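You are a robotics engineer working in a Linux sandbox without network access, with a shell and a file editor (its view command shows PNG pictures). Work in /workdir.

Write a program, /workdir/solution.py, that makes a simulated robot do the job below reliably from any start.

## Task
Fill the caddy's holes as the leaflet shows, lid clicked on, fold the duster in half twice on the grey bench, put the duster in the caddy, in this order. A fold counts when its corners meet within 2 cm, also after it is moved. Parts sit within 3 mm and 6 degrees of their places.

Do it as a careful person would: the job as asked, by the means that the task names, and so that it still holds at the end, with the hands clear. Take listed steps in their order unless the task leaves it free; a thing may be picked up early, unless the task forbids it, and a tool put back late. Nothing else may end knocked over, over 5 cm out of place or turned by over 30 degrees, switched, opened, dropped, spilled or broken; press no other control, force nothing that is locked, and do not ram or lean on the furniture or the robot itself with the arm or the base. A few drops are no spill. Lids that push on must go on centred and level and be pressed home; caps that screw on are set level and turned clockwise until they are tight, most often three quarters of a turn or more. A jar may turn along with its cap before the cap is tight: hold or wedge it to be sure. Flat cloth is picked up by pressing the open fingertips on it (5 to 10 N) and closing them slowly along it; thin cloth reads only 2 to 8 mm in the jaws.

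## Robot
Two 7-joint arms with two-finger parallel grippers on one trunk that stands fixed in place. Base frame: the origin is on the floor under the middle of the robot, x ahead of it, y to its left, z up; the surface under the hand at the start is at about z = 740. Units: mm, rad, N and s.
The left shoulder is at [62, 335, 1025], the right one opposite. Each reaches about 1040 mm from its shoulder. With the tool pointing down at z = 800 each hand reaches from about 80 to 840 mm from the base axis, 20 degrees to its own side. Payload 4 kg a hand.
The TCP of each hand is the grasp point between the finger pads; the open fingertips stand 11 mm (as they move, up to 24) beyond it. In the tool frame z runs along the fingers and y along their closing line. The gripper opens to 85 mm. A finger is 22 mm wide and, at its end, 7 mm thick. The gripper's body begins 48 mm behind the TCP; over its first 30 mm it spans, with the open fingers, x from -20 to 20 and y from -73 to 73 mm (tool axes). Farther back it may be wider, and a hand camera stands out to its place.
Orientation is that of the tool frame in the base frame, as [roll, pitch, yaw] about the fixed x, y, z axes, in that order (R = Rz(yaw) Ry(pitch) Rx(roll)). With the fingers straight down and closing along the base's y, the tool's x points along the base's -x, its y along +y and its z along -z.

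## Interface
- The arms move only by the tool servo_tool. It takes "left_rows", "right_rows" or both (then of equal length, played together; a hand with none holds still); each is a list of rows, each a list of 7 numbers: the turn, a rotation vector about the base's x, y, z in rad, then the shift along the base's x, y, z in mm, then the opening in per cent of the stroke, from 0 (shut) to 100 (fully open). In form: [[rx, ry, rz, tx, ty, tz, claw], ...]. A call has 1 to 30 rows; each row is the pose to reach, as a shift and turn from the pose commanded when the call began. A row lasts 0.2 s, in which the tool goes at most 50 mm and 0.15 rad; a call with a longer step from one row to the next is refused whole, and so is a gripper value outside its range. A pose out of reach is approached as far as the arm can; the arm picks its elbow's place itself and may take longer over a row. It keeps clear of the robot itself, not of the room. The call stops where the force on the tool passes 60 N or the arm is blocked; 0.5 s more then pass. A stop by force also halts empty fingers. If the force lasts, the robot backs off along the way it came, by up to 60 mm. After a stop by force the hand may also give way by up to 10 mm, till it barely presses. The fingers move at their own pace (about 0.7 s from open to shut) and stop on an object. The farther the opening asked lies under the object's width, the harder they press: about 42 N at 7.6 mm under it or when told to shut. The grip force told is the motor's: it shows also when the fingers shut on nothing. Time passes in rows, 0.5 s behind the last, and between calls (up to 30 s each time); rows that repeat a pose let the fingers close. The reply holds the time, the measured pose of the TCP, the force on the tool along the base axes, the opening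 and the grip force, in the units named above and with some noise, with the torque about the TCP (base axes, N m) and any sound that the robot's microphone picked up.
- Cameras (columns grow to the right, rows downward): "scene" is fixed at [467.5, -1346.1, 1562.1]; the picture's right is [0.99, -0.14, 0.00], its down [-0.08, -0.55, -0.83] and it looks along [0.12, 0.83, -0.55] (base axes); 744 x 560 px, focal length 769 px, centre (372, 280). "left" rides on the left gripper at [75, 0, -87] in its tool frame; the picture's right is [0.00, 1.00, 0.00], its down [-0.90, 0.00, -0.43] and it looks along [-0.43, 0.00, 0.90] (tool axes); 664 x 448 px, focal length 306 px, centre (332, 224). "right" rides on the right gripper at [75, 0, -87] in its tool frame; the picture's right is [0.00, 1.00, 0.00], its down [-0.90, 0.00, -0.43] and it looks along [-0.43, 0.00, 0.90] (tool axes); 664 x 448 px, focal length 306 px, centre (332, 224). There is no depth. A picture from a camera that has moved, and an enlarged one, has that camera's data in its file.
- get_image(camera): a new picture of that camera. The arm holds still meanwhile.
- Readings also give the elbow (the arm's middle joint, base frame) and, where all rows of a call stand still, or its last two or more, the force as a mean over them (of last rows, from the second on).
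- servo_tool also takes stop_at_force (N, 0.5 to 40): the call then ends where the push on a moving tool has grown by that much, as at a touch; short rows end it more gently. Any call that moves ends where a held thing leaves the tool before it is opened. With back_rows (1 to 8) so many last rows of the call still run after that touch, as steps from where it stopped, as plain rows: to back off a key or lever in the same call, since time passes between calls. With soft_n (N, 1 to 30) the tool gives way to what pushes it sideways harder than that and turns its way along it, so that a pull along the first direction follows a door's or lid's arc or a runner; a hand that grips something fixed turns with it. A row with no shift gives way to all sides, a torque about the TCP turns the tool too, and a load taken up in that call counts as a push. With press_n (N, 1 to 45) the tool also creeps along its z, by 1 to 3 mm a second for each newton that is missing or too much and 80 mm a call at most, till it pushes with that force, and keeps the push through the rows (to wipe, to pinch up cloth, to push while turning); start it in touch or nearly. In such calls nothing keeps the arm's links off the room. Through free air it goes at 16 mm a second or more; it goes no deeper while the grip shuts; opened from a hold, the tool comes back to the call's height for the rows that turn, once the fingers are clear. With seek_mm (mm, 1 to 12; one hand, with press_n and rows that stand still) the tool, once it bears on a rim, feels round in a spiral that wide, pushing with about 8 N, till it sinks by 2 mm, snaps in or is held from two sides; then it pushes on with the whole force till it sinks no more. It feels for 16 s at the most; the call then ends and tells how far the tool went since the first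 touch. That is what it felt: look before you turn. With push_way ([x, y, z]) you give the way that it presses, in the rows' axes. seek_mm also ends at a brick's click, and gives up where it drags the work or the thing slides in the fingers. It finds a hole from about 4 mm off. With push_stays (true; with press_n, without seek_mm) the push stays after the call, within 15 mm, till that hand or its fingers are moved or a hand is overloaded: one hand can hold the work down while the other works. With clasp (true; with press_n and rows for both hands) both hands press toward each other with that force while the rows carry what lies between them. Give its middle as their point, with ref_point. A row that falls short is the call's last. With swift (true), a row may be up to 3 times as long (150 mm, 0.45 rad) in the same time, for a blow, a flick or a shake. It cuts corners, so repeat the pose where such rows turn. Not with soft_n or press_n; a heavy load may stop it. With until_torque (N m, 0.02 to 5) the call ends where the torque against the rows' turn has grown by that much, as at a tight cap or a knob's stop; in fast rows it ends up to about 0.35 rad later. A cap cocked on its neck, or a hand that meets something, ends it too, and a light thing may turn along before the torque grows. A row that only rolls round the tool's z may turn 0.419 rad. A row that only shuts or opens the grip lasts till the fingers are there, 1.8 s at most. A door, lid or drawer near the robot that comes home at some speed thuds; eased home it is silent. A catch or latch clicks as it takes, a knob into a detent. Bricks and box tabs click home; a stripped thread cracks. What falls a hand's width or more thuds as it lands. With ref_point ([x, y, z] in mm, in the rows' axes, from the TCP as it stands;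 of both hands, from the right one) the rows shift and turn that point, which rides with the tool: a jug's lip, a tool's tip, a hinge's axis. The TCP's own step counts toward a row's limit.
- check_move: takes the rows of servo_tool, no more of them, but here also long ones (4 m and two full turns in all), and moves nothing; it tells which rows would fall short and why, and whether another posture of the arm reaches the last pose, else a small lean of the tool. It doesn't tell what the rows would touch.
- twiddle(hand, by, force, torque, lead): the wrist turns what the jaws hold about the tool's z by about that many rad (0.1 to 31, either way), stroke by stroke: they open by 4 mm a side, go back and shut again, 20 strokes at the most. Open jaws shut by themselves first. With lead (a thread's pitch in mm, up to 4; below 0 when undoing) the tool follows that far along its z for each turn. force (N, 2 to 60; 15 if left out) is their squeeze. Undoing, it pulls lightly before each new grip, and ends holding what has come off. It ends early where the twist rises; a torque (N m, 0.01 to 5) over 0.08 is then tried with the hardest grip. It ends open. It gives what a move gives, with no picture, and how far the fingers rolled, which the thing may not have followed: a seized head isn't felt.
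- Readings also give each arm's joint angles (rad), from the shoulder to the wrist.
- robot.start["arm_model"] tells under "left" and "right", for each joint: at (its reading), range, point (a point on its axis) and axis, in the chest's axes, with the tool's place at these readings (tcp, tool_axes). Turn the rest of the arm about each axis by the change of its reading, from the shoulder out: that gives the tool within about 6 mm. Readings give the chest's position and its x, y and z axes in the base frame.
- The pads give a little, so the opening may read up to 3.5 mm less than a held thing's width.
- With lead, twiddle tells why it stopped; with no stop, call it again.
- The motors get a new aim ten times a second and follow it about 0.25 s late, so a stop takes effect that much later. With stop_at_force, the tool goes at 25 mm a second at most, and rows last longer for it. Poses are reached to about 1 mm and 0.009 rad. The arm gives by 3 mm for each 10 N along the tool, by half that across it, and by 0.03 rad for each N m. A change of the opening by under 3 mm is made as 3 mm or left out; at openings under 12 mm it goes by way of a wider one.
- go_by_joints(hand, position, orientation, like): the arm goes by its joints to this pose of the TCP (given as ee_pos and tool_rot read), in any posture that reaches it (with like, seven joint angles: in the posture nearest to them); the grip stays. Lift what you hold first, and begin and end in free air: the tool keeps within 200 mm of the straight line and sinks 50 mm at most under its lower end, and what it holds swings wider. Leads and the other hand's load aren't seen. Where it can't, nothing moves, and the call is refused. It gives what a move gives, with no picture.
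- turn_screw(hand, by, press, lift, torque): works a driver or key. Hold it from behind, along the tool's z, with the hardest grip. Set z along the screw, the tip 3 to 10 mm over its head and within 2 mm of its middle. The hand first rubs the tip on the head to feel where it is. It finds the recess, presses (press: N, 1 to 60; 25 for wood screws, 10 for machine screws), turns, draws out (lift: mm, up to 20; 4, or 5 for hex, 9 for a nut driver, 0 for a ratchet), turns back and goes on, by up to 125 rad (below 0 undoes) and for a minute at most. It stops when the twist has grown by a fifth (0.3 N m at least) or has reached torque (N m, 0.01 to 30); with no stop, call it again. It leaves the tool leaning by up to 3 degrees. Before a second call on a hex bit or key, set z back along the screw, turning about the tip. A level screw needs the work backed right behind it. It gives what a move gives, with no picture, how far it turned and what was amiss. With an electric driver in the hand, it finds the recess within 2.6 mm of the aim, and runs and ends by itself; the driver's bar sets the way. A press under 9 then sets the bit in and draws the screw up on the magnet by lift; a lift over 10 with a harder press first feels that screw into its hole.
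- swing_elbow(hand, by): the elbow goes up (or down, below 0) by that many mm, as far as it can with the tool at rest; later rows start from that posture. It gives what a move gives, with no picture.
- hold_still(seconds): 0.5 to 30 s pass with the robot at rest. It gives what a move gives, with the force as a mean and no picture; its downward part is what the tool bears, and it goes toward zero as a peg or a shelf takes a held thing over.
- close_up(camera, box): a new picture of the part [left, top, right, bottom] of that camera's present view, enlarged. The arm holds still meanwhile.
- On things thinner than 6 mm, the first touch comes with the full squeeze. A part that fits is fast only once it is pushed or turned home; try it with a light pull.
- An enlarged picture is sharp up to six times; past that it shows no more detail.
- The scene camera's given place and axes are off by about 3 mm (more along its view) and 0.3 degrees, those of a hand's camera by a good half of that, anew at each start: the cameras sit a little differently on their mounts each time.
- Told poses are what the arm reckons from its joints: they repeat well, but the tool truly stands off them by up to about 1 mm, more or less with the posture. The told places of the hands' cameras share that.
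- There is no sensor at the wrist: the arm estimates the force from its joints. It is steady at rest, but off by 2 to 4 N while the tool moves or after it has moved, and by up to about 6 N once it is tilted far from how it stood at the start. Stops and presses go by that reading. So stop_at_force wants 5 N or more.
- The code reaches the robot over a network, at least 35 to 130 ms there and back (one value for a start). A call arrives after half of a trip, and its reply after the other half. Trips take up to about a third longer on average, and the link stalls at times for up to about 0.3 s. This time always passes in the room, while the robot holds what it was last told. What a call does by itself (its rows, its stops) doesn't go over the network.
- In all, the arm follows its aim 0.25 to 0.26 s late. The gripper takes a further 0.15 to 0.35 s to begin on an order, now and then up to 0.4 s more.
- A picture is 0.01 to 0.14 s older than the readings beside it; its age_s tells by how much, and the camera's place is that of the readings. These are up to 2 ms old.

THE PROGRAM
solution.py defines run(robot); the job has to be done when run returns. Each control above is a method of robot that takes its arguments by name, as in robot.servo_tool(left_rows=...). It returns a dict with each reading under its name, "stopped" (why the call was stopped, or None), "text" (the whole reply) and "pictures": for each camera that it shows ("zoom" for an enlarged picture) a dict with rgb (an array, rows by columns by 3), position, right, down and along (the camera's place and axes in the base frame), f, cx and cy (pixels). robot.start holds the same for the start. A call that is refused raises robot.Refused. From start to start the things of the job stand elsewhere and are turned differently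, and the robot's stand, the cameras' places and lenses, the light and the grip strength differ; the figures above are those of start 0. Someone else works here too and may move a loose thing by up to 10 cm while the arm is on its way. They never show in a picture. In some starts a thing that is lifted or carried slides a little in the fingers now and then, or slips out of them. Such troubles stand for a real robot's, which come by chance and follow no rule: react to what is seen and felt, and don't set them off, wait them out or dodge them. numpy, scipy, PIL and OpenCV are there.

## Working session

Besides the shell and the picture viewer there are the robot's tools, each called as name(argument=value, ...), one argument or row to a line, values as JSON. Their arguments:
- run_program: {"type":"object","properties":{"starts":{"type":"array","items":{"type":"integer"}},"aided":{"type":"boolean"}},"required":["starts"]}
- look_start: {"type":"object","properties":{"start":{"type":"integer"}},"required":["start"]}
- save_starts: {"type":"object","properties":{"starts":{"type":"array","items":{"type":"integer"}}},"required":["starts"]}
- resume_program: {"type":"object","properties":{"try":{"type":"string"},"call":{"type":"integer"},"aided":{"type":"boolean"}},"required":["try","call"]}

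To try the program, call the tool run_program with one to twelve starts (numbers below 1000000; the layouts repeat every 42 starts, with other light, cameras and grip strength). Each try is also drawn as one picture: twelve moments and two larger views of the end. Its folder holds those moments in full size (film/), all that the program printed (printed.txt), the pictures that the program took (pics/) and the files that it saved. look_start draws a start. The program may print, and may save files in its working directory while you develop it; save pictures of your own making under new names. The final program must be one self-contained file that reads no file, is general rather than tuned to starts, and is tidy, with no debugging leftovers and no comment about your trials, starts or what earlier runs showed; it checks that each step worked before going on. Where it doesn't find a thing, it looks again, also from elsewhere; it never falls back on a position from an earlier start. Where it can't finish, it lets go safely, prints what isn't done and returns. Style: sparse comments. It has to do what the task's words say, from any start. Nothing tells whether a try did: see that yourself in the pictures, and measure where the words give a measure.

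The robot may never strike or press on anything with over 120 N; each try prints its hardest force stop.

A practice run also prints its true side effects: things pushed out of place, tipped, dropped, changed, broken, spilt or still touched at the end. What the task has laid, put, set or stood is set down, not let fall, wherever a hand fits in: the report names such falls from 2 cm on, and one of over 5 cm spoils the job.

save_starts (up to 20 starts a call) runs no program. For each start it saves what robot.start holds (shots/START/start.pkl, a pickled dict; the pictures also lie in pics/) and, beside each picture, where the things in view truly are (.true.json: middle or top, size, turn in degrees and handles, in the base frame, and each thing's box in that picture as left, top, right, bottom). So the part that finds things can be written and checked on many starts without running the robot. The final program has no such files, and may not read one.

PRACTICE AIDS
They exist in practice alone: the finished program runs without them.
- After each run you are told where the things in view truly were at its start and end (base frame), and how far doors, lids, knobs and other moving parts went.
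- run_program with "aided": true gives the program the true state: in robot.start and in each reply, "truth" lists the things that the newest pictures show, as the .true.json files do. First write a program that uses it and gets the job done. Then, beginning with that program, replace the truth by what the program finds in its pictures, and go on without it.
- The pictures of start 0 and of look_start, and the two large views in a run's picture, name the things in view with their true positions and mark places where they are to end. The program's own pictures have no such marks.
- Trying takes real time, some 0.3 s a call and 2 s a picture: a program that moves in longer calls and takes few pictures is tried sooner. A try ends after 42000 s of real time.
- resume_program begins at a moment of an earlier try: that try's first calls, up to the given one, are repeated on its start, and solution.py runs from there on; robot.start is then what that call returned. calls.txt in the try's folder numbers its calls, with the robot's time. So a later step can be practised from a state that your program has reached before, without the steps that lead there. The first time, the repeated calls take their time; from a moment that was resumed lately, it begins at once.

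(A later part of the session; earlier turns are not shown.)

```bash
cd /workdir && cat src/f_cloth.py && cat tmp/m5.py && cat tmp/m4.py && cat tmp/stub_full.py
```

```text
PRESS = {"press_n": 10, "push_way": [0, 0, -1]}


class Slipped(Failed):
    pass


def tip_pose(tip, axes, width=2.0):
    """The pose of a hand whose fingertips are at a point."""
    return tip - fingertip(width) * axes[:, 2] + (8 * abs(axes[2, 0]) + (width / 2 + 6) * abs(axes[2, 1])) * UP, axes


def gap(balls, others):
    return float((np.linalg.norm(balls[:, None, :3] - others[:, :3], axis=2) - others[:, 3] - balls[:, 3:]).min())


def posed_arm(hand, pos, axes, width, joints=None):
    joints = plain_posture(hand, pos, axes) if joints is None else joints
    return np.r_[placed(hand_balls(width), pos, axes), forearm_balls(hand, joints)]


def moved(spot, start, goal):
    """Where a spot (x, y, yaw) gets to as it rides with a frame from start to goal."""
    return at(out_of(goal, into(start, spot)), spot[2] + goal[2] - start[2])


def ahead(frame, by):
    return frame + at(by * way(frame[2]), 0)


def corners_of(edge, length):
    """The corners at the right and at the left end of an edge."""
    return [at(out_of(edge, (0, side * length / 2)), edge[2] + side * math.pi / 4) for side in (-1, 1)]


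def corner_spot(tip, edge):
    """Where to pinch a corner so that the ridge runs along the held edge."""
    side = math.copysign(math.pi / 4, wrap(tip.outward - edge))
    return at(tip.point - RIDGE * way(tip.outward - side) - 26 * way(tip.outward + side), tip.outward + side)


def diagonal_spot(tip):
    """Where to pinch a corner so that neither of its edges is folded over."""
    return at(tip.point - 50 * way(tip.outward), tip.outward + math.pi / 2)


def carrying(hand, spot, height, tilt=0.0):
    """The cost and the pose of the easy way nearest to a tilt to have the fingertips over a spot (x, y, heading)."""
    outward = unit(spot[:2] - SHOULDER[hand][:2])
    poses = [(abs(lean), tip_pose(at(spot, BENCH_Z + height), leaning(spot[2], tilt + lean * outward))) for lean in np.arange(-4, 12) / 10]
    return cheapest([(lean + 2 * strain(hand, *pose) ** 6, pose) for lean, pose in poses])


def splay(spots, hand, more):
    """The lean that keeps a hand off the other one."""
    inward = spots.get(OTHER[hand], spots[hand])[:2] - spots[hand][:2]
    return unit(inward) * max(0.0, 240 - norm(inward)) / 420 + more * unit(unit(inward) - [0, SIDE[hand]])


class Hands:
    """Pinches cloth up, carries it and lets it go. A spot is x, y and the heading of a hand."""

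    def __init__(self, place):
        self.place, self.rig = place, place.rig
        self.opening = 60.0

    def tip(self, hand):
        return self.rig.pos(hand) + fingertip(self.rig.width(hand)) * self.rig.axes(hand)[:, 2]

    def spot(self, hand):
        return at(self.tip(hand), split_axes(self.rig.axes(hand))[0])

    def shut(self):
        return [hand for hand in HANDS if self.rig.claw[hand] == 0]

    def fault(self, routes, width):
        """By how much the arms would miss their room or their reach on these routes."""
        rig, tracks = self.rig, {hand: [] for hand in routes}
        for legs in zip(*(rig.legs(hand, goals) for hand, goals in routes.items())):
            count = max(2 + int(length / 35 + angle / 0.25) for _, length, angle in legs)
            for hand, (pose, _, _) in zip(routes, legs):
                tracks[hand] += map(pose, np.linspace(0, 1, count)[1:])
        arms, worst = {hand: itertools.repeat(self.place.arm_balls(hand)) for hand in HANDS}, 0.0
        for hand, poses in tracks.items():
            postures = rehearse(hand, rig.joints(hand), poses)
            arms[hand] = [posed_arm(hand, *pose, width, joints) for pose, joints in zip(poses, postures)]
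            worst = max(worst, 2 - self.place.clearance(np.concatenate(arms[hand])), 60 * (max(map(joint_strain, postures)) - 1.3))
            worst > 0 and note("FAULT", hand, self.place.clearance(np.concatenate(arms[hand])), max(postures, key=joint_strain), int(np.argmax(list(map(joint_strain, postures)))), len(postures))
        min(map(gap, arms["left"], arms["right"])) < 12 and note("FAULT gap", min(map(gap, arms["left"], arms["right"])), np.argmin(list(map(gap, arms["left"], arms["right"]))), len(poses))
        return max(worst, 12 - min(map(gap, arms["left"], arms["right"])))

    def approaches(self, poses):
        """Routes for the hands to their poses: straight, or with one hand coming in last from its own side."""
        yield {hand: [pose] for hand, pose in poses.items()}
        for share, late in itertools.product((0.3, 0.7), poses):
            pos, axes = poses[late]
            aside = pos + share * (PARK[late][0] - pos)
            swing = wrap(bearing(aside - SHOULDER[late]) - bearing(pos - SHOULDER[late]))
            yield {hand: [(aside, turn(swing * UP) @ axes) if hand == late else pose, pose] for hand, pose in poses.items()}

    def go(self, poses, claw):
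        """Brings empty hands to their poses; another one parks unless it holds the cloth."""
        rig = self.rig
        poses = {**{hand: PARK[hand] for hand in HANDS if hand not in self.shut()}, **poses}
        for allowed in (0, 6):
            for hand in poses:
                self.place.straighten(hand, 25 - 3 * allowed)
            routes = next((one for one in self.approaches(poses) if self.fault(one, claw) <= allowed), None)
            if routes:
                rig.follow(routes, dict.fromkeys(poses, claw))
                if all(rig.is_at(hand, *pose) for hand, pose in poses.items()):
                    return
            self.withdraw(poses)
        for hand, pose in poses.items():
            self.place.travel(hand, *pose, claw)

    def withdraw(self, hands):
        """Takes the hands away from each other and parks them."""
        for hand in sorted(hands, key=lambda hand: self.fault({hand: [PARK[hand]]}, STROKE)):
            route = {hand: [(0.6 * self.rig.pos(hand) + 0.4 * PARK[hand][0], None)]}
            if self.fault(route, self.rig.width(hand)) <= 8:
                self.rig.follow(route)
            self.place.park(hand)

    def stances(self, hand, spot, heading):
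        """The ways to set a hand's fingertips on a spot, as (cost, axes, balls)."""
        found = []
        for pitch in (0, 0.1, -0.1, 0.2, -0.2, 0.4, -0.4, 0.6, -0.6, 0.8):
            pos, axes = tip_pose(at(spot, BENCH_Z), leaning(heading, pitch * way(spot[2])), self.opening)
            effort = max(strain(hand, pos, axes), strain(hand, pos + 70 * UP, axes))
            if effort < 1:
                balls = posed_arm(hand, pos, axes, self.opening)
                room = self.place.clearance(np.r_[balls, placed(np.r_[hand_balls(0), hand_balls(self.opening / 2)], pos, axes)])
                balls[-4:, 3] += (15, 28, 35, 35)  # the elbow may sag
                if room > 8:
                    found.append((1.5 * effort ** 2 + max(2 * pitch, -5 * pitch) + max(0, 15 - room) / 6, axes, balls))
        return found

    def plan(self, spots, ends):
        """The cost and the (spot, axes) of the best pinches at these spots, or half a turn from them, that can be taken to the ends."""
        choices = []
        for hand, spot in spots.items():
            choices.append([])
            for swing in ([0, 0, 0], [0, 0, math.pi]):
                roll = wrap(spot[2] + swing[2] - bearing(spot[:2] - SHOULDER[hand][:2]))
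                last = roll + ends[hand][2] - spot[2] - wrap(bearing(ends[hand] - SHOULDER[hand]) - bearing(spot - SHOULDER[hand]))
                stances = self.stances(hand, spot, spot[2] + swing[2]) if abs(last) < 2.3 else []
                later = carrying(hand, ends[hand] + swing, 0)[0] if stances else math.inf
                if later < 2.5:
                    choices[-1] += [(cost + later + 0.2 * (abs(roll) + abs(last)), spot + swing, *rest) for cost, *rest in stances]
        holding = [self.place.arm_balls(hand) for hand in self.shut() if hand not in spots]
        for chosen in sorted(itertools.product(*choices), key=lambda some: sum(option[0] for option in some)):
            arms = [option[3] for option in chosen] + [np.r_[balls, balls - [0, 0, 70, 0]] for balls in holding]
            if len(arms) == 1 or gap(*arms) > 18:
                return sum(option[0] for option in chosen), {hand: option[1:3] for hand, option in zip(spots, chosen)}
        return math.inf, None

    def over(self, plan, height):
        return {hand: tip_pose(at(spot, BENCH_Z + height), axes, self.opening) for hand, (spot, axes) in plan.items()}

    def stroke(self, shifts, opening, rows, **options):
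        """Moves the fingertips evenly along the bench while the jaws go to an opening."""
        rig = self.rig
        rig.play({hand: [(rig.pos(hand) + t * at(shift, 0), rig.axes(hand), rig.claw[hand] + t * (opening - rig.claw[hand]))
                         for t in np.minimum(np.arange(1, rows + 2) / rows, 1)] for hand, shift in shifts.items()}, **options)

    def lift(self, hands, by=70, speed=120):
        self.rig.follow({hand: [(self.rig.pos(hand) + by * UP, None)] for hand in hands}, speed=speed)

    def touch(self, plan, thickness):
        rig, near, down = self.rig, self.over(plan, thickness + 6), self.over(plan, thickness)
        rig.follow({hand: [pose] for hand, pose in near.items()}, speed=80, stop_at_force=15)
        if any(rig.pos(hand)[2] > pos[2] + 12 for hand, (pos, _) in near.items()):
            raise Failed("the fingers met something over the duster")
        rig.follow({hand: [pose] for hand, pose in down.items()}, speed=14)
        rig.jaws(dict.fromkeys(plan, self.opening), 1, **PRESS)

    def alight(self, spot, end, opening, thickness):
        """Presses the open fingertips of the handier hand on a spot from which they can go to an end; gives the plan."""
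        self.opening = opening
        plan = cheapest([self.plan({hand: spot}, {hand: end}) for hand in HANDS])[1]
        if plan is None:
            raise Failed("no hand gets at the duster")
        self.go(self.over(plan, 70), opening)
        self.touch(plan, thickness)
        return plan

    def nip(self, spot):
        """Shuts the jaws on a turned-in corner, which makes it spring out."""
        plan = self.alight(spot, spot, 44.0, 2)
        self.stroke(dict.fromkeys(plan, (0, 0)), 0, 11, **PRESS)
        self.lift(plan, 10)
        self.rig.jaws(dict.fromkeys(plan, 40), 3)
        self.lift(plan, 100)

    def pinch(self, plan, shifts):
        """Presses the open fingertips on their spots, shuts them along the bench and lifts what they have gathered."""
        rig = self.rig
        self.touch(plan, 1)
        self.stroke(shifts, 0, 11, **PRESS)
        for _ in range(2):
            stuck = {hand: rig.width(hand) for hand in plan if rig.width(hand) > 20}
            if stuck:
                rig.claw.update(stuck)
                rig.jaws(dict.fromkeys(stuck, 0), 7, **PRESS)
        note("shut", [rig.width(h) for h in plan])
        self.lift(plan, 40, 60)
        note("pinched", [rig.width(h) for h in plan], [round(float(rig.axes(h)[2, 0]), 1) for h in plan])
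        self.check_hold(plan)

    def check_hold(self, hands):
        if min(map(self.rig.width, hands)) < 0.5:
            raise Slipped("the duster is not in the jaws")

    def sweep(self, choices, speed=130, tilt=0.0, spares=(0,)):
        """Carries the cloth through the first list of stops that the arms have room for; a stop is a height and spots.

        The spares are the margins to try, for opening the jaws and going on forward at the end.
        """
        for spare, stops, more in itertools.product(spares, choices, (0, 0.15, 0.3, 0.5)):
            routes = {hand: [carrying(hand, spots[hand], height, tilt + splay(spots, hand, more))[1] for height, spots in stops]
                      for hand in stops[0][1]}
            onward = {hand: [*poses, (poses[-1][0] + [spare, 0, 0], poses[-1][1])] for hand, poses in routes.items()}
            if self.fault(onward, 2 + spare) <= (0 if spare else 10 * more):
                break
        else:
            raise Failed("the arms have no room to carry the duster")
        try:
            self.rig.reach(routes, speed=speed)
        finally:
            self.check_hold(routes)

    def release(self, hands, direction, depth, rise=4):
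        """Lets a held edge slide off the leading fingers and wipes it down with the others."""
        steps = (0, 0), (0, 0), (0, 1), (3, 4), (depth + 15, rise), (depth + 20, 80)
        routes = {hand: [(self.rig.pos(hand) + at(forward * direction, up), None) for forward, up in steps] for hand in hands}
        self.rig.follow(routes, dict.fromkeys(hands, 26), 40)

    def span(self):
        return norm(self.tip("left") - self.tip("right"))

    def stretch(self, most):
        """Takes the hands apart in small steps until the cloth between them pulls; the first steps show the slack reading."""
        rig, span, pulls = self.rig, self.span(), []
        line, poses = unit(self.tip("left") - self.tip("right")), {hand: (rig.pos(hand), rig.axes(hand)) for hand in HANDS}
        for now in np.arange(min(span, most) - 20, most + 1, 8):
            rig.play({hand: [(pos + (now - span) / 2 * SIDE[hand] * line, axes, 0)] * 3 for hand, (pos, axes) in poses.items()})
            self.check_hold(HANDS)
            pulls.append((rig.force("right") - rig.force("left")) @ line / 2)
            if len(pulls) > 3:
                before, pull = pulls[-2:] - np.median(pulls[1:-1])
                if pull > 2.2 or min(before, pull) > 1:
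                    break
        note("pulls", span, now, np.array(pulls))
        return now - 10

    def let_go(self, middle):
        """Sets down whatever the hands hold of the duster round a place."""
        rig, shut = self.rig, self.shut()
        full = [hand for hand in shut if rig.width(hand) > 0.5]
        held = np.mean([self.tip(hand) for hand in full], 0) if full else at(middle, BENCH_Z)
        if held[2] > BENCH_Z + 60:
            for share, height in ((1, 25), (0.6, 60), (0.3, 60), (1, 200)):
                spots = {hand: self.spot(hand) + at(share * (middle - held[:2]), 0) for hand in shut}
                routes = {hand: [carrying(hand, spots[hand], h)[1] for h in (held[2] - BENCH_Z, height)] for hand in shut}
                if self.fault(routes, 50) <= 2:
                    rig.follow(routes, speed=120)
                    break
        if shut:
            rig.jaws(dict.fromkeys(shut, 50), 3)
        rig.follow({hand: [(at(rig.pos(hand), max(rig.pos(hand)[2], 870)), None)] for hand in HANDS})
import sys; sys.path.insert(0,'/workdir/dev')
from mock import *
def one(s):
    p,d=setup(s); rows=[]
    for x in np.arange(d.brink.x+10,min(d.brink.x+480,880),70):
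        out=[]
        for y in np.arange(-500,501,100):
            if p.bench_margin(np.array([x,y]))<0: out.append('    -    '); continue
            p.rig=d.rig=d.hands.rig=Rig(Mock())
            L={h:d.lookout(h,np.array([x,y])) for h in HANDS}
            try: d.hands.go(L,STROKE); ok=' '
            except Failed: ok='X'
            out.append('%s%.1f/%4.0f'%(ok,max(strain(h,*l) for h,l in L.items()),min(gap(*[posed_arm(h,*L[h],85) for h in HANDS]),*[p.clearance(posed_arm(h,*L[h],85)) for h in HANDS])))
        rows.append('%d %d '%(s,x)+' '.join(out))
    return '\n'.join(rows)
if __name__=='__main__':
    import multiprocessing as mp
    for r in mp.Pool(2).imap(one,[int(a) for a in sys.argv[1:]]): print(r)
import sys; sys.path.insert(0,'/workdir/dev')
from mock import *
np.set_printoptions(precision=2,suppress=True,linewidth=200)
for head in (1,-1):
  for span in (270,200):
    for x,h in ((230,330),(195,305),(185,305)):
        out=[]
        for more in (0,0.15,0.3,0.5,0.7):
            p,d=setup(9); H=d.hands; rig=p.rig
            S=lambda x:{hand:np.array([x,SIDE[hand]*span/2+20,head*SIDE[hand]*math.pi/2]) for hand in HANDS}
            for k in HANDS: rig.unwind(k,*carrying(k,S(370)[k],335,splay(S(370),k,0))[1])
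            stops=[(h,S(x)),(140,S(x-10)),(70,S(x+170))]
            routes={k:[carrying(k,s[k],hh,splay(s,k,more))[1] for hh,s in stops] for k in HANDS}
            f=H.fault(routes,2); rig.follow(routes); out.append('%.0f j1 %.2f w%.1f'%(f,rig.robot.j1,rig.robot.worst))
        print(head,span,x,h,' | '.join(out))
import os; os.environ['OPENBLAS_NUM_THREADS']='1'
import sys; sys.path.insert(0,'/workdir/dev')
import load; load.load(globals())
_run=run
def run(robot):
    try:
        if robot.start['clock']<1: return _run(robot)
        place=restore(robot)
        d=Duster(place); d.__dict__.update(place.extra or {})
        d.put_away()
    except Enough: pass
```

```bash
cd /workdir && cat src/a_motion.py && cat dev/aids.py
```

```text
import collections
import contextlib
import copy
import itertools
import math

import cv2
import numpy as np
from scipy import ndimage, optimize
from scipy.spatial.transform import Rotation

HANDS = ("left", "right")
OTHER = {"left": "right", "right": "left"}
SIDE = {"left": 1.0, "right": -1.0}
SHOULDER = {"left": np.array([60.0, 330.0, 1025.0]), "right": np.array([60.0, -330.0, 1025.0])}
UPPER_ARM, FOREARM, WRIST_TO_TCP = 421.0, 314.5, 309.5
WRIST_REACH = 712.0
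MAST_ROOM = 95.0
STROKE = 85.0
CAMERA_AT = np.array([75.0, 0.0, -87.3])
CAMERA_AXES = np.array([[0.0, 1.0, 0.0], [-0.9022, 0.0, -0.4313], [-0.4313, 0.0, 0.9022]]).T
BENCH_Z = 740.0
UP = np.array([0.0, 0.0, 1.0])


class Failed(Exception):
    """A step that did not work."""


def unit(v):
    v = np.asarray(v, float)
    return v / max(norm(v), 1e-9)


def norm(v):
    return math.hypot(*v)


def wrap(a, period=2 * math.pi):
    return (a + period / 2) % period - period / 2


def at(xy, z):
    return np.array([xy[0], xy[1], z], float)


def way(angle):
    return np.array([math.cos(angle), math.sin(angle)])


def bearing(v):
    return math.atan2(v[1], v[0])


def across(v):
    return np.array([-v[1], v[0]])


def turn(vector):
    return Rotation.from_rotvec(vector).as_matrix()


def tool_axes(heading, pitch=0.0):
    """Fingers down with the camera towards heading; pitch swings the fingertips that way."""
    c, s, cp, sp = math.cos(heading), math.sin(heading), math.cos(pitch), math.sin(pitch)
    return np.array([[c * cp, s, c * sp], [s * cp, -c, s * sp], [sp, 0.0, -cp]])


def leaning(heading, lean):
    """Like tool_axes, with the fingertips swung along the level vector lean by its length."""
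    return turn([lean[1], -lean[0], 0.0]) @ tool_axes(heading)


def split_axes(axes):
    """The heading and the lean of a tool orientation."""
    z = axes[:, 2]
    lean = unit(z[:2]) * math.atan2(norm(z[:2]), -z[2])
    return math.atan2(axes[1, 0] + axes[0, 1], axes[0, 0] - axes[1, 1]), lean


def wrist_of(hand, pos, axes):
    return np.asarray(pos) - WRIST_TO_TCP * axes[:, 2] - SHOULDER[hand]


def wrist_roll(hand, pos, axes, joints=None):
    """How far the camera is turned from pointing away from the shoulder."""
    spin, bend, roll = (plain_posture(hand, pos, axes) if joints is None else joints)[4:]
    rough = -SIDE[hand] * (roll + spin * max(math.cos(bend), 0))
    return rough + wrap(split_axes(axes)[0] - bearing(wrist_of(hand, pos, axes)) - rough)


def hinge(index, angle):
    """The turn of one joint: even joints roll about the link, odd ones bend it."""
    c, s = math.cos(angle), math.sin(angle)
    return np.array([[c, 0, s], [0, 1, 0], [-s, 0, c]] if index % 2 else [[c, -s, 0], [s, c, 0], [0, 0, 1]])


def senses(hand):
    return np.array([-SIDE[hand], 1, SIDE[hand], 1, SIDE[hand], 1, SIDE[hand]])


def chain(hand, joints):
    """The places and axes of an arm's joints, and the pose of its tool."""
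    frame, point, points, axes = np.eye(3), SHOULDER[hand], [], []
    for index, (sense, length) in enumerate(zip(senses(hand), (0, 0, UPPER_ARM, 0, FOREARM, 0, WRIST_TO_TCP))):
        points.append(point)
        axes.append(sense * frame[:, 2 - index % 2])
        frame = frame @ hinge(index, sense * joints[index])
        point = point + length * frame[:, 2]
    return np.array(points), np.array(axes), point, frame * [-1, -1, 1]


def rehearse(hand, joints, poses):
    """The postures that an arm takes on its way through these closely spaced poses."""
    postures = []
    for pos, axes in poses:
        for _ in range(2):
            points, hinges, tcp, tool = chain(hand, joints)
            jacobian = np.r_[np.cross(hinges, tcp - points).T / 1000, hinges.T]
            error = np.r_[(pos - tcp) / 1000, np.cross(tool.T, axes.T).sum(0) / 2]
            joints = joints + jacobian.T @ np.linalg.solve(jacobian @ jacobian.T + 1e-4 * np.eye(6), error)
        postures.append(joints)
    return postures


def ball_joint(frame):
    """The roll, bend and roll that make up a turn."""
    return bearing(frame[:, 2]), math.acos(max(-1, min(1, frame[2, 2]))), math.atan2(frame[2, 1], -frame[2, 0])


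def plain_posture(hand, pos, axes, swivel=0.0):
    """The joint angles for a pose with the elbow straight up, or swung outward by swivel."""
    wrist = wrist_of(hand, pos, axes)
    span, rise = norm(wrist), math.atan2(wrist[2], norm(wrist[:2]))
    lift, dip = (math.acos(max(-1, min(1, (a * a + span * span - b * b) / (2 * a * span))))
                 for a, b in ((UPPER_ARM, FOREARM), (FOREARM, UPPER_ARM)))
    shoulder = bearing(wrist), math.pi / 2 - rise - lift, 0
    upper = hinge(0, shoulder[0]) @ hinge(1, shoulder[1])
    if swivel:
        upper = turn(-SIDE[hand] * swivel * unit(wrist)) @ upper
        shoulder = ball_joint(upper)
    return senses(hand) * [*shoulder, lift + dip, *ball_joint((upper @ hinge(1, lift + dip)).T @ axes * [-1, -1, 1])]


def backhand_posture(hand, pos, axes, swivel):
    """Like plain_posture, with the wrist bent the other way."""
    return wrap(plain_posture(hand, pos, axes, swivel) * [1, 1, 1, 1, 1, -1, 1] + [0, 0, 0, 0, math.pi, 0, math.pi])


def joint_strain(joints):
    """Zero for an easy posture, one or more near the end of a joint's range or with a joint stretched straight."""
    swing, _, twist, elbow, spin, bend, roll = joints
    return max(0.0, 1 + max((0.51 - elbow) / 0.53, (elbow - 2.46) / 0.14, (0.2 - bend) / 0.25, (bend - 1.96) / 0.2,
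                            (abs(roll) - 2.6) / 0.7, (max(abs(spin), abs(twist), abs(swing) + 0.6) - 2.5) / 0.8))


def strain(hand, pos, axes):
    wrist, joints = wrist_of(hand, pos, axes), plain_posture(hand, pos, axes)
    return max(joint_strain(joints), 1 + (norm(wrist) - WRIST_REACH) / 70, 1 + (170 - norm(wrist[:2])) / 60,
               1 + (0.06 - joints[1]) / 0.15, 1 + (MAST_ROOM - norm((wrist + SHOULDER[hand])[:2])) / 60)


def fingertip(width):
    """How far the fingertips stand beyond the TCP at this opening."""
    return math.sqrt(57.15 ** 2 - (width / 2 - 4.9) ** 2) - 32.4


def eased(count):
    t = np.arange(1, count + 1) / count
    return 0.5 * t + 0.25 * (1 - np.cos(math.pi * t))


class Rig:
    """The robot's arms and cameras, in absolute poses and millimetres of opening."""

    def __init__(self, robot):
        self.robot = robot
        self.state = dict(robot.start)
        self.claw = {hand: STROKE for hand in HANDS}
        self.mount = {hand: np.zeros(3) for hand in HANDS}
        self.cast = {}
        self.lens = {}
        self.sounds = ""

    def call(self, name, **arguments):
        try:
            reply = getattr(self.robot, name)(**arguments)
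        except self.robot.Refused as refusal:
            raise Failed(f"the robot refused {name}") from refusal
        self.state.update(reply)
        self.sounds += str(reply.get("heard", ""))
        return reply

    def pos(self, hand):
        return np.array(self.state[hand + "_ee_pos"], float)

    def axes(self, hand):
        return Rotation.from_euler("xyz", self.state[hand + "_tool_rot"]).as_matrix()

    def width(self, hand):
        return self.state[hand + "_width"]

    def is_loaded(self, hand):
        return self.width(hand) > self.claw[hand] + 4

    def force(self, hand):
        return np.array(self.state[hand + "_ft_force"], float)

    def joints(self, hand):
        return np.array(self.state[hand + "_joint angles"], float)

    def roll(self, hand):
        return wrist_roll(hand, self.pos(hand), self.axes(hand), self.joints(hand))

    def play(self, tracks, **options):
        """Runs lists of (position, axes, opening), one for each hand, at five a second."""
        count = len(next(iter(tracks.values())))
        origin = {hand: (self.pos(hand), self.axes(hand)) for hand in tracks}
        for first in range(0, count, 30):
            rows = {}
            for hand, track in tracks.items():
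                pos, axes = origin[hand]
                part = track[first:first + 30]
                rows[hand + "_rows"] = [
                    [*map(float, Rotation.from_matrix(r @ axes.T).as_rotvec()), *map(float, p - pos),
                     float(np.clip(100 * w / STROKE, 0, 100))] for p, r, w in part]
                origin[hand] = part[-1][:2]
                self.claw[hand] = part[-1][2]
            reply = self.call("servo_tool", **rows, **options)
            if reply["stopped"]:
                break
        return reply

    def leg(self, hand, start, goal, roll):
        """The straight way between two poses that keeps the wrist in range, and its length in rows."""
        heading, lean = split_axes(start[1])
        goal_heading, goal_lean = split_axes(goal[1])
        swing = wrap(bearing(wrist_of(hand, *goal)) - bearing(wrist_of(hand, *start)))
        rough = wrist_roll(hand, *goal) - roll + swing
        spin = wrap(goal_heading - heading)
        if abs(spin) > 0.15 and self.joints(hand)[5] > -0.3:
            spin = rough + wrap(spin - rough)

        def pose(t):
            return start[0] + t * (goal[0] - start[0]), leaning(heading + t * spin, lean + t * (goal_lean - lean))
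        return pose, norm(goal[0] - start[0]), abs(spin) + norm(goal_lean - lean)

    def legs(self, hand, goals):
        start, roll = (self.pos(hand), self.axes(hand)), self.roll(hand)
        for pos, axes in goals:
            goal = start[0] if pos is None else np.asarray(pos, float), start[1] if axes is None else axes
            yield self.leg(hand, start, goal, roll)
            start, roll = goal, wrist_roll(hand, *goal) if axes is not None else roll

    def poses_along(self, hand, goals):
        return [pose(t) for pose, length, angle in self.legs(hand, goals)
                for t in np.linspace(0, 1, 2 + int(length / 20 + angle / 0.2))]

    def follow(self, routes, claws=None, speed=185.0, **options):
        """Takes the hands together through their lists of (position, axes); None keeps what a hand has."""
        tracks = {hand: [] for hand in routes}
        claws = {**self.claw, **{hand: w for hand, w in (claws or {}).items() if w is not None}}
        for legs in zip(*(self.legs(hand, goals) for hand, goals in routes.items())):
            count = max(math.ceil(max(length / (0.2 * speed), angle / 0.112, 1)) for _, length, angle in legs)
            for hand, (pose, _, _) in zip(routes, legs):
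                tracks[hand] += [(*pose(t), claws[hand]) for t in eased(count)]
        return self.play(tracks, **options)

    def reach(self, routes, claws=None, speed=185.0):
        """Like follow, where the hands have to arrive."""
        self.follow(routes, claws, speed)
        if not all(self.is_at(hand, *poses[-1], 12) for hand, poses in routes.items()):
            raise Failed("the hands did not reach their places")

    def move(self, hand, pos=None, axes=None, claw=None, **options):
        return self.follow({hand: [(pos, axes)]}, {hand: claw}, **options)

    def shift(self, hand, by, **options):
        return self.move(hand, self.pos(hand) + by, **options)

    def jaws(self, openings, rows=1, **options):
        """Takes the jaws of each hand to an opening, evenly over so many rows."""
        tracks = {hand: [(self.pos(hand), self.axes(hand), w)
                         for w in np.linspace(self.claw[hand], goal, rows + 1)[1:]]
                  for hand, goal in openings.items()}
        return self.play({hand: track + track[-1:] * 2 for hand, track in tracks.items()}, **options)

    def look(self, camera, box=None):
        if box is None:
            picture = self.call("get_image", camera=camera)["pictures"][camera]
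        else:
            picture = self.call("close_up", camera=camera, box=[int(b) for b in box])["pictures"]["zoom"]
        return self.view_of(camera, picture)

    def peer(self, hand, point, radius):
        """An enlarged picture from a hand of what lies round a point."""
        local = CAMERA_AXES.T @ (self.axes(hand).T @ (point - self.pos(hand)) - CAMERA_AT)
        lens = self.lens[hand]
        half = np.minimum(lens.size / lens.size[1] * max(radius * lens.f / local[2], 40), lens.size / 2)
        middle = np.clip(lens.f * local[:2] / local[2] + lens.centre, half, lens.size - half)
        return self.look(hand, [*(middle - half), *(middle + half)])

    def unwind(self, hand, pos, axes, posture=None):
        """Goes to a pose by the joints, into a posture or else with the elbow up."""
        posture = plain_posture(hand, pos, axes) if posture is None else posture
        self.call("go_by_joints", hand=hand, position=[float(p) for p in pos], like=posture.tolist(),
                  orientation=[float(a) for a in Rotation.from_matrix(axes).as_euler("xyz")])

    def is_at(self, hand, pos, axes, within=6.0):
        return norm(self.pos(hand) - pos) < within and Rotation.from_matrix(self.axes(hand) @ axes.T).magnitude() < 0.05

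    def view_of(self, camera, picture):
        view = View(picture, self.cast.get(camera))
        if camera in HANDS:
            view.ride(self.pos(camera), self.axes(camera), self.width(camera), self.mount[camera])
            self.lens.setdefault(camera, view)
        return view
import time as _time, pickle as _pickle
np.set_printoptions(precision=1,suppress=True,linewidth=200)
def truth(rig,name):
    for t in rig.state.get('truth') or []:
        if t['name']==name: return t
def corners(rig):
    t=truth(rig,'duster')
    return None if t is None else np.array(t['own_corners'])
def zoom_scene(rig,p,r=250):
    v=View(rig.robot.start['pictures']['scene']) if 'scene' in rig.robot.start['pictures'] else View(_pickle.load(open('/workdir/shots/%d/start.pkl'%(startno()%42),'rb'))['pictures']['scene'])
    rig._sv=v
    c=v.project(p); s=r*v.f/norm(p-v.origin)
    return rig.look('scene',[max(0,c[0]-s*1.33),max(0,c[1]-s),min(744,c[0]+s*1.33),min(560,c[1]+s)])
def show(rig,tag):
    t=truth(rig,'duster')
    print(tag,'t=%.0f'%rig.state['clock'],'real %.0f'%(_time.time()-_T0),'w',rig.width('left'),rig.width('right'),None if t is None else (np.array(t['own_corners']).astype(int).tolist(),t['lies_open'],{k:v for k,v in t.items() if k not in('name','centre','corners','own_corners','lies_open','box')}),rig.state['stopped'] or '')
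_T0=_time.time()
_RIG=[None]
def note(*a):
    r=_RIG[0]
    s=' '.join(('%.2f'%x if isinstance(x,float) else np.array2string(x,precision=2 if abs(x).max()<20 else 1) if isinstance(x,np.ndarray) and x.size else str(x)) for x in a).replace('\n','')
    if r is None: print(s); return
    with open('notes.txt','a') as f: f.write('[%d t%.0f] %s\n'%(getattr(r,'_n',0),r.state.get('clock',0),s))
_STD=('clock','left_','right_','chest','left joints','right joints','taken')
_call0=Rig.call
def _call(self,name,**a):
    _RIG[0]=self; self._n=getattr(self,'_n',0)+1; t0=_time.time()
    try: r=_call0(self,name,**a)
    except Exception as e:
        note('REFUSED',name,str(e.__cause__)[:300]); raise
    extra=' | '.join(l for l in r['text'].split('\n') if not l.startswith(_STD) and 'times; it has' not in l and not (l.startswith('hardest press') and l==getattr(self,'_hp',None)))
    for l in r['text'].split('\n'):
        if l.startswith('hardest press'): self._hp=l
    hs=[h for h in HANDS if h+'_rows' in a or a.get('hand')==h]
    with open('trace.txt','a') as f:
        f.write('%d t%.1f (%.0fs) %s %s '%(self._n,self.state['clock'],_time.time()-_T0,name,{k:(len(v) if k.endswith('_rows') and isinstance(v,list) else v) for k,v in a.items()}))
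        for h in hs:
            hd,ln=split_axes(self.axes(h)); f.write('%s %s hd%.0f lean%s w%.1f F%s J%s '%(h[0],self.pos(h),math.degrees(hd),np.round(np.degrees(ln)),self.width(h),self.force(h),np.array(self.state[h+'_joint angles'])))
        t=truth(self,'duster')
        if t and hs: f.write(' C%s'%np.array(t['own_corners']).astype(int).tolist())
        f.write(' '+extra+'\n')
    if extra and 'changed by as much as was asked' not in extra and not (extra.startswith('stops so far') and '|' not in extra): note('  >>',extra[:260])
    if 'camera' in a:
        c=a['camera']
        with open('views.pkl','ab') as f: _pickle.dump((self._n,c,(self.pos(c),self.axes(c),self.width(c),self.mount[c]) if c in HANDS else None,self.cast.get(c),{k:v for k,v in self.state.items() if k not in('pictures','text','arm_model')}),f)
    return r
Rig.call=_call
def checkpoint(place,tag,extra=None):
    r=place.rig
    _pickle.dump(dict(n=r._n,extra=extra,sig=np.r_[r.pos('left'),r.pos('right'),r.state['clock']],lens={h:__import__('types').SimpleNamespace(size=v.size,f=v.f,centre=v.centre) for h,v in r.lens.items()},claw=r.claw,mount=r.mount,cast=r.cast,place={k:v for k,v in place.__dict__.items() if k!='rig'}),open('cp_%s.pkl'%tag,'wb'))
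    note('CHECKPOINT',tag)
TN={'can':'blue polish can','lid':'can lid','stick':'white lime stick','bar':'red rouge bar','brush':'dabbing brush'}
def true_hold(rig,hand,name,origin,axes):
    t=truth(rig,TN[name])
    if not t: return ''
    d=np.array(t['centre'])-origin-SIZES[name][1]/2*axes[:,2]
    return 'TRUE(tool) %s tilt %s pitch %.1f'%(rig.axes(hand).T@d,t['tilt'],rig.axes(hand)[2,0])
def restore(robot):
    import glob
    for f in sorted(glob.glob('/workdir/runs/*/cp_*.pkl'))[::-1]:
        d=_pickle.load(open(f,'rb'))
        if 'sig' in d and abs(np.array(d['sig'])-np.r_[robot.start['left_ee_pos'],robot.start['right_ee_pos'],robot.start['clock']]).max()<2.5:
            r=Rig(robot); r.claw,r.mount,r.cast,r.lens,r._n=d['claw'],d['mount'],d['cast'],d['lens'],d['n']
            p=Workplace(r); p.__dict__.update(d['place']); p.extra=d.get('extra'); _RIG[0]=r; note('restored',f); return p
def cnote(c,tag):
    t=truth(c.rig,'duster'); k=np.array(t['own_corners'])
    note(tag,k.astype(int).tolist(),'sides',[int(norm(k[i]-k[i-1])) for i in range(4)],'open',t['lies_open'],'top',t['top_z'],'w',c.rig.width('left'),c.rig.width('right'))
def startno():
    import os,re
    return int(re.search(r'start(\d+)',os.getcwd()).group(1))

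def tipinfo(rig,t):
    k=corners(rig); d=np.linalg.norm(k[:,:2]-t[:2],axis=1); j=int(d.argmin())
    return (j,int(d[j]))
def expno():
    n=int(open('/workdir/tmp/exp').read()); open('/workdir/tmp/exp','w').write(str(n+1)); return n
def true_gap(rig,folds):
    k=corners(rig); D=np.linalg.norm(k[:,None]-k,axis=2)
    return float(D.max() if folds==2 else min(max(D[0,1],D[2,3]),max(D[0,3],D[1,2])))
class Enough(Exception): pass
def dev_neat(d,outline,frame,size):
    rig=d.rig; d.count=getattr(d,'count',0)+1; tray=d.place.ground(frame)!=BENCH_Z
    checkpoint(d.place,'f%d_%d'%(d.folds+tray,d.count),{k:v for k,v in d.__dict__.items() if k in('middle','folds','open_way')})
    g=true_gap(rig,d.folds) if d.folds else 0
    note('NEAT',d.folds+tray,size,float(outline.area/size.prod()),True,'gap',g)
    print('%d:%s'%(d.folds+tray,'%d'%g if d.folds else '%.2f'%(outline.area/CLOTH**2)),end=' ')
    if d.folds+tray<3 and (_time.time()-_T0>DEV_LIMIT+600*(d.folds>0 and g<20) ): raise Enough()
def dev_gap(d,corner,z,est):
    note('SEEN',d.folds,corner,z,est,true_gap(d.rig,d.folds)); print('(%.0f)'%est,end=' ')
def dev_filled(place):
    print('filled',end=' | '); checkpoint(place,'filled')
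DEV_LIMIT=6500
import builtins as _b
def print(*a,**k):
    if not (a and 'trying again' in str(a[0])): _b.print(*a,**k)
def dev_held(h):
    for hd in HANDS:
        if h.rig.claw[hd]<3: h.rig.peer(hd,h.tip(hd),50)
    cnote(h,'HELD %s %s'%(h.tip('left'),h.tip('right')))
def dev_trouble(d,t):
    note('TROUBLE',t); d.troubles=getattr(d,'troubles',[])+[str(t)]
    if len(d.troubles)>7 and len(set(d.troubles[-8:]))==1: raise Enough()
def tz(rig,name):
    t=truth(rig,TN[name]); return t and (t['centre'][2],t.get('tilt'))
def dev_passes(d,o,chosen=None):
    T=o.tips(); d.kinds={'C':list(d.corner_pairs(o,T)),'H':d.hem_pairs(o,T)}
    if chosen is not None and chosen.spots:
        k=[k for k,v in d.kinds.items() if any(np.allclose(p.start,chosen.start) for p in v)][0]; print(k,end=' ')
        note('KINDS',k,*['%s %.1f'%(k,min([p.cost for p in v],default=99)) for k,v in d.kinds.items()])
def dev_say(t): print(t,end=' '); note('SAY',t)
def dev_glance(d,o,hand):
    d.rig.peer(hand,at(o.middle,CLOTH_Z),230)
    cnote(d,'LOOK 0 area %.2f GLANCE'%(o.area/CLOTH**2)); print('%.2f'%(o.area/CLOTH**2),end=' ')
```

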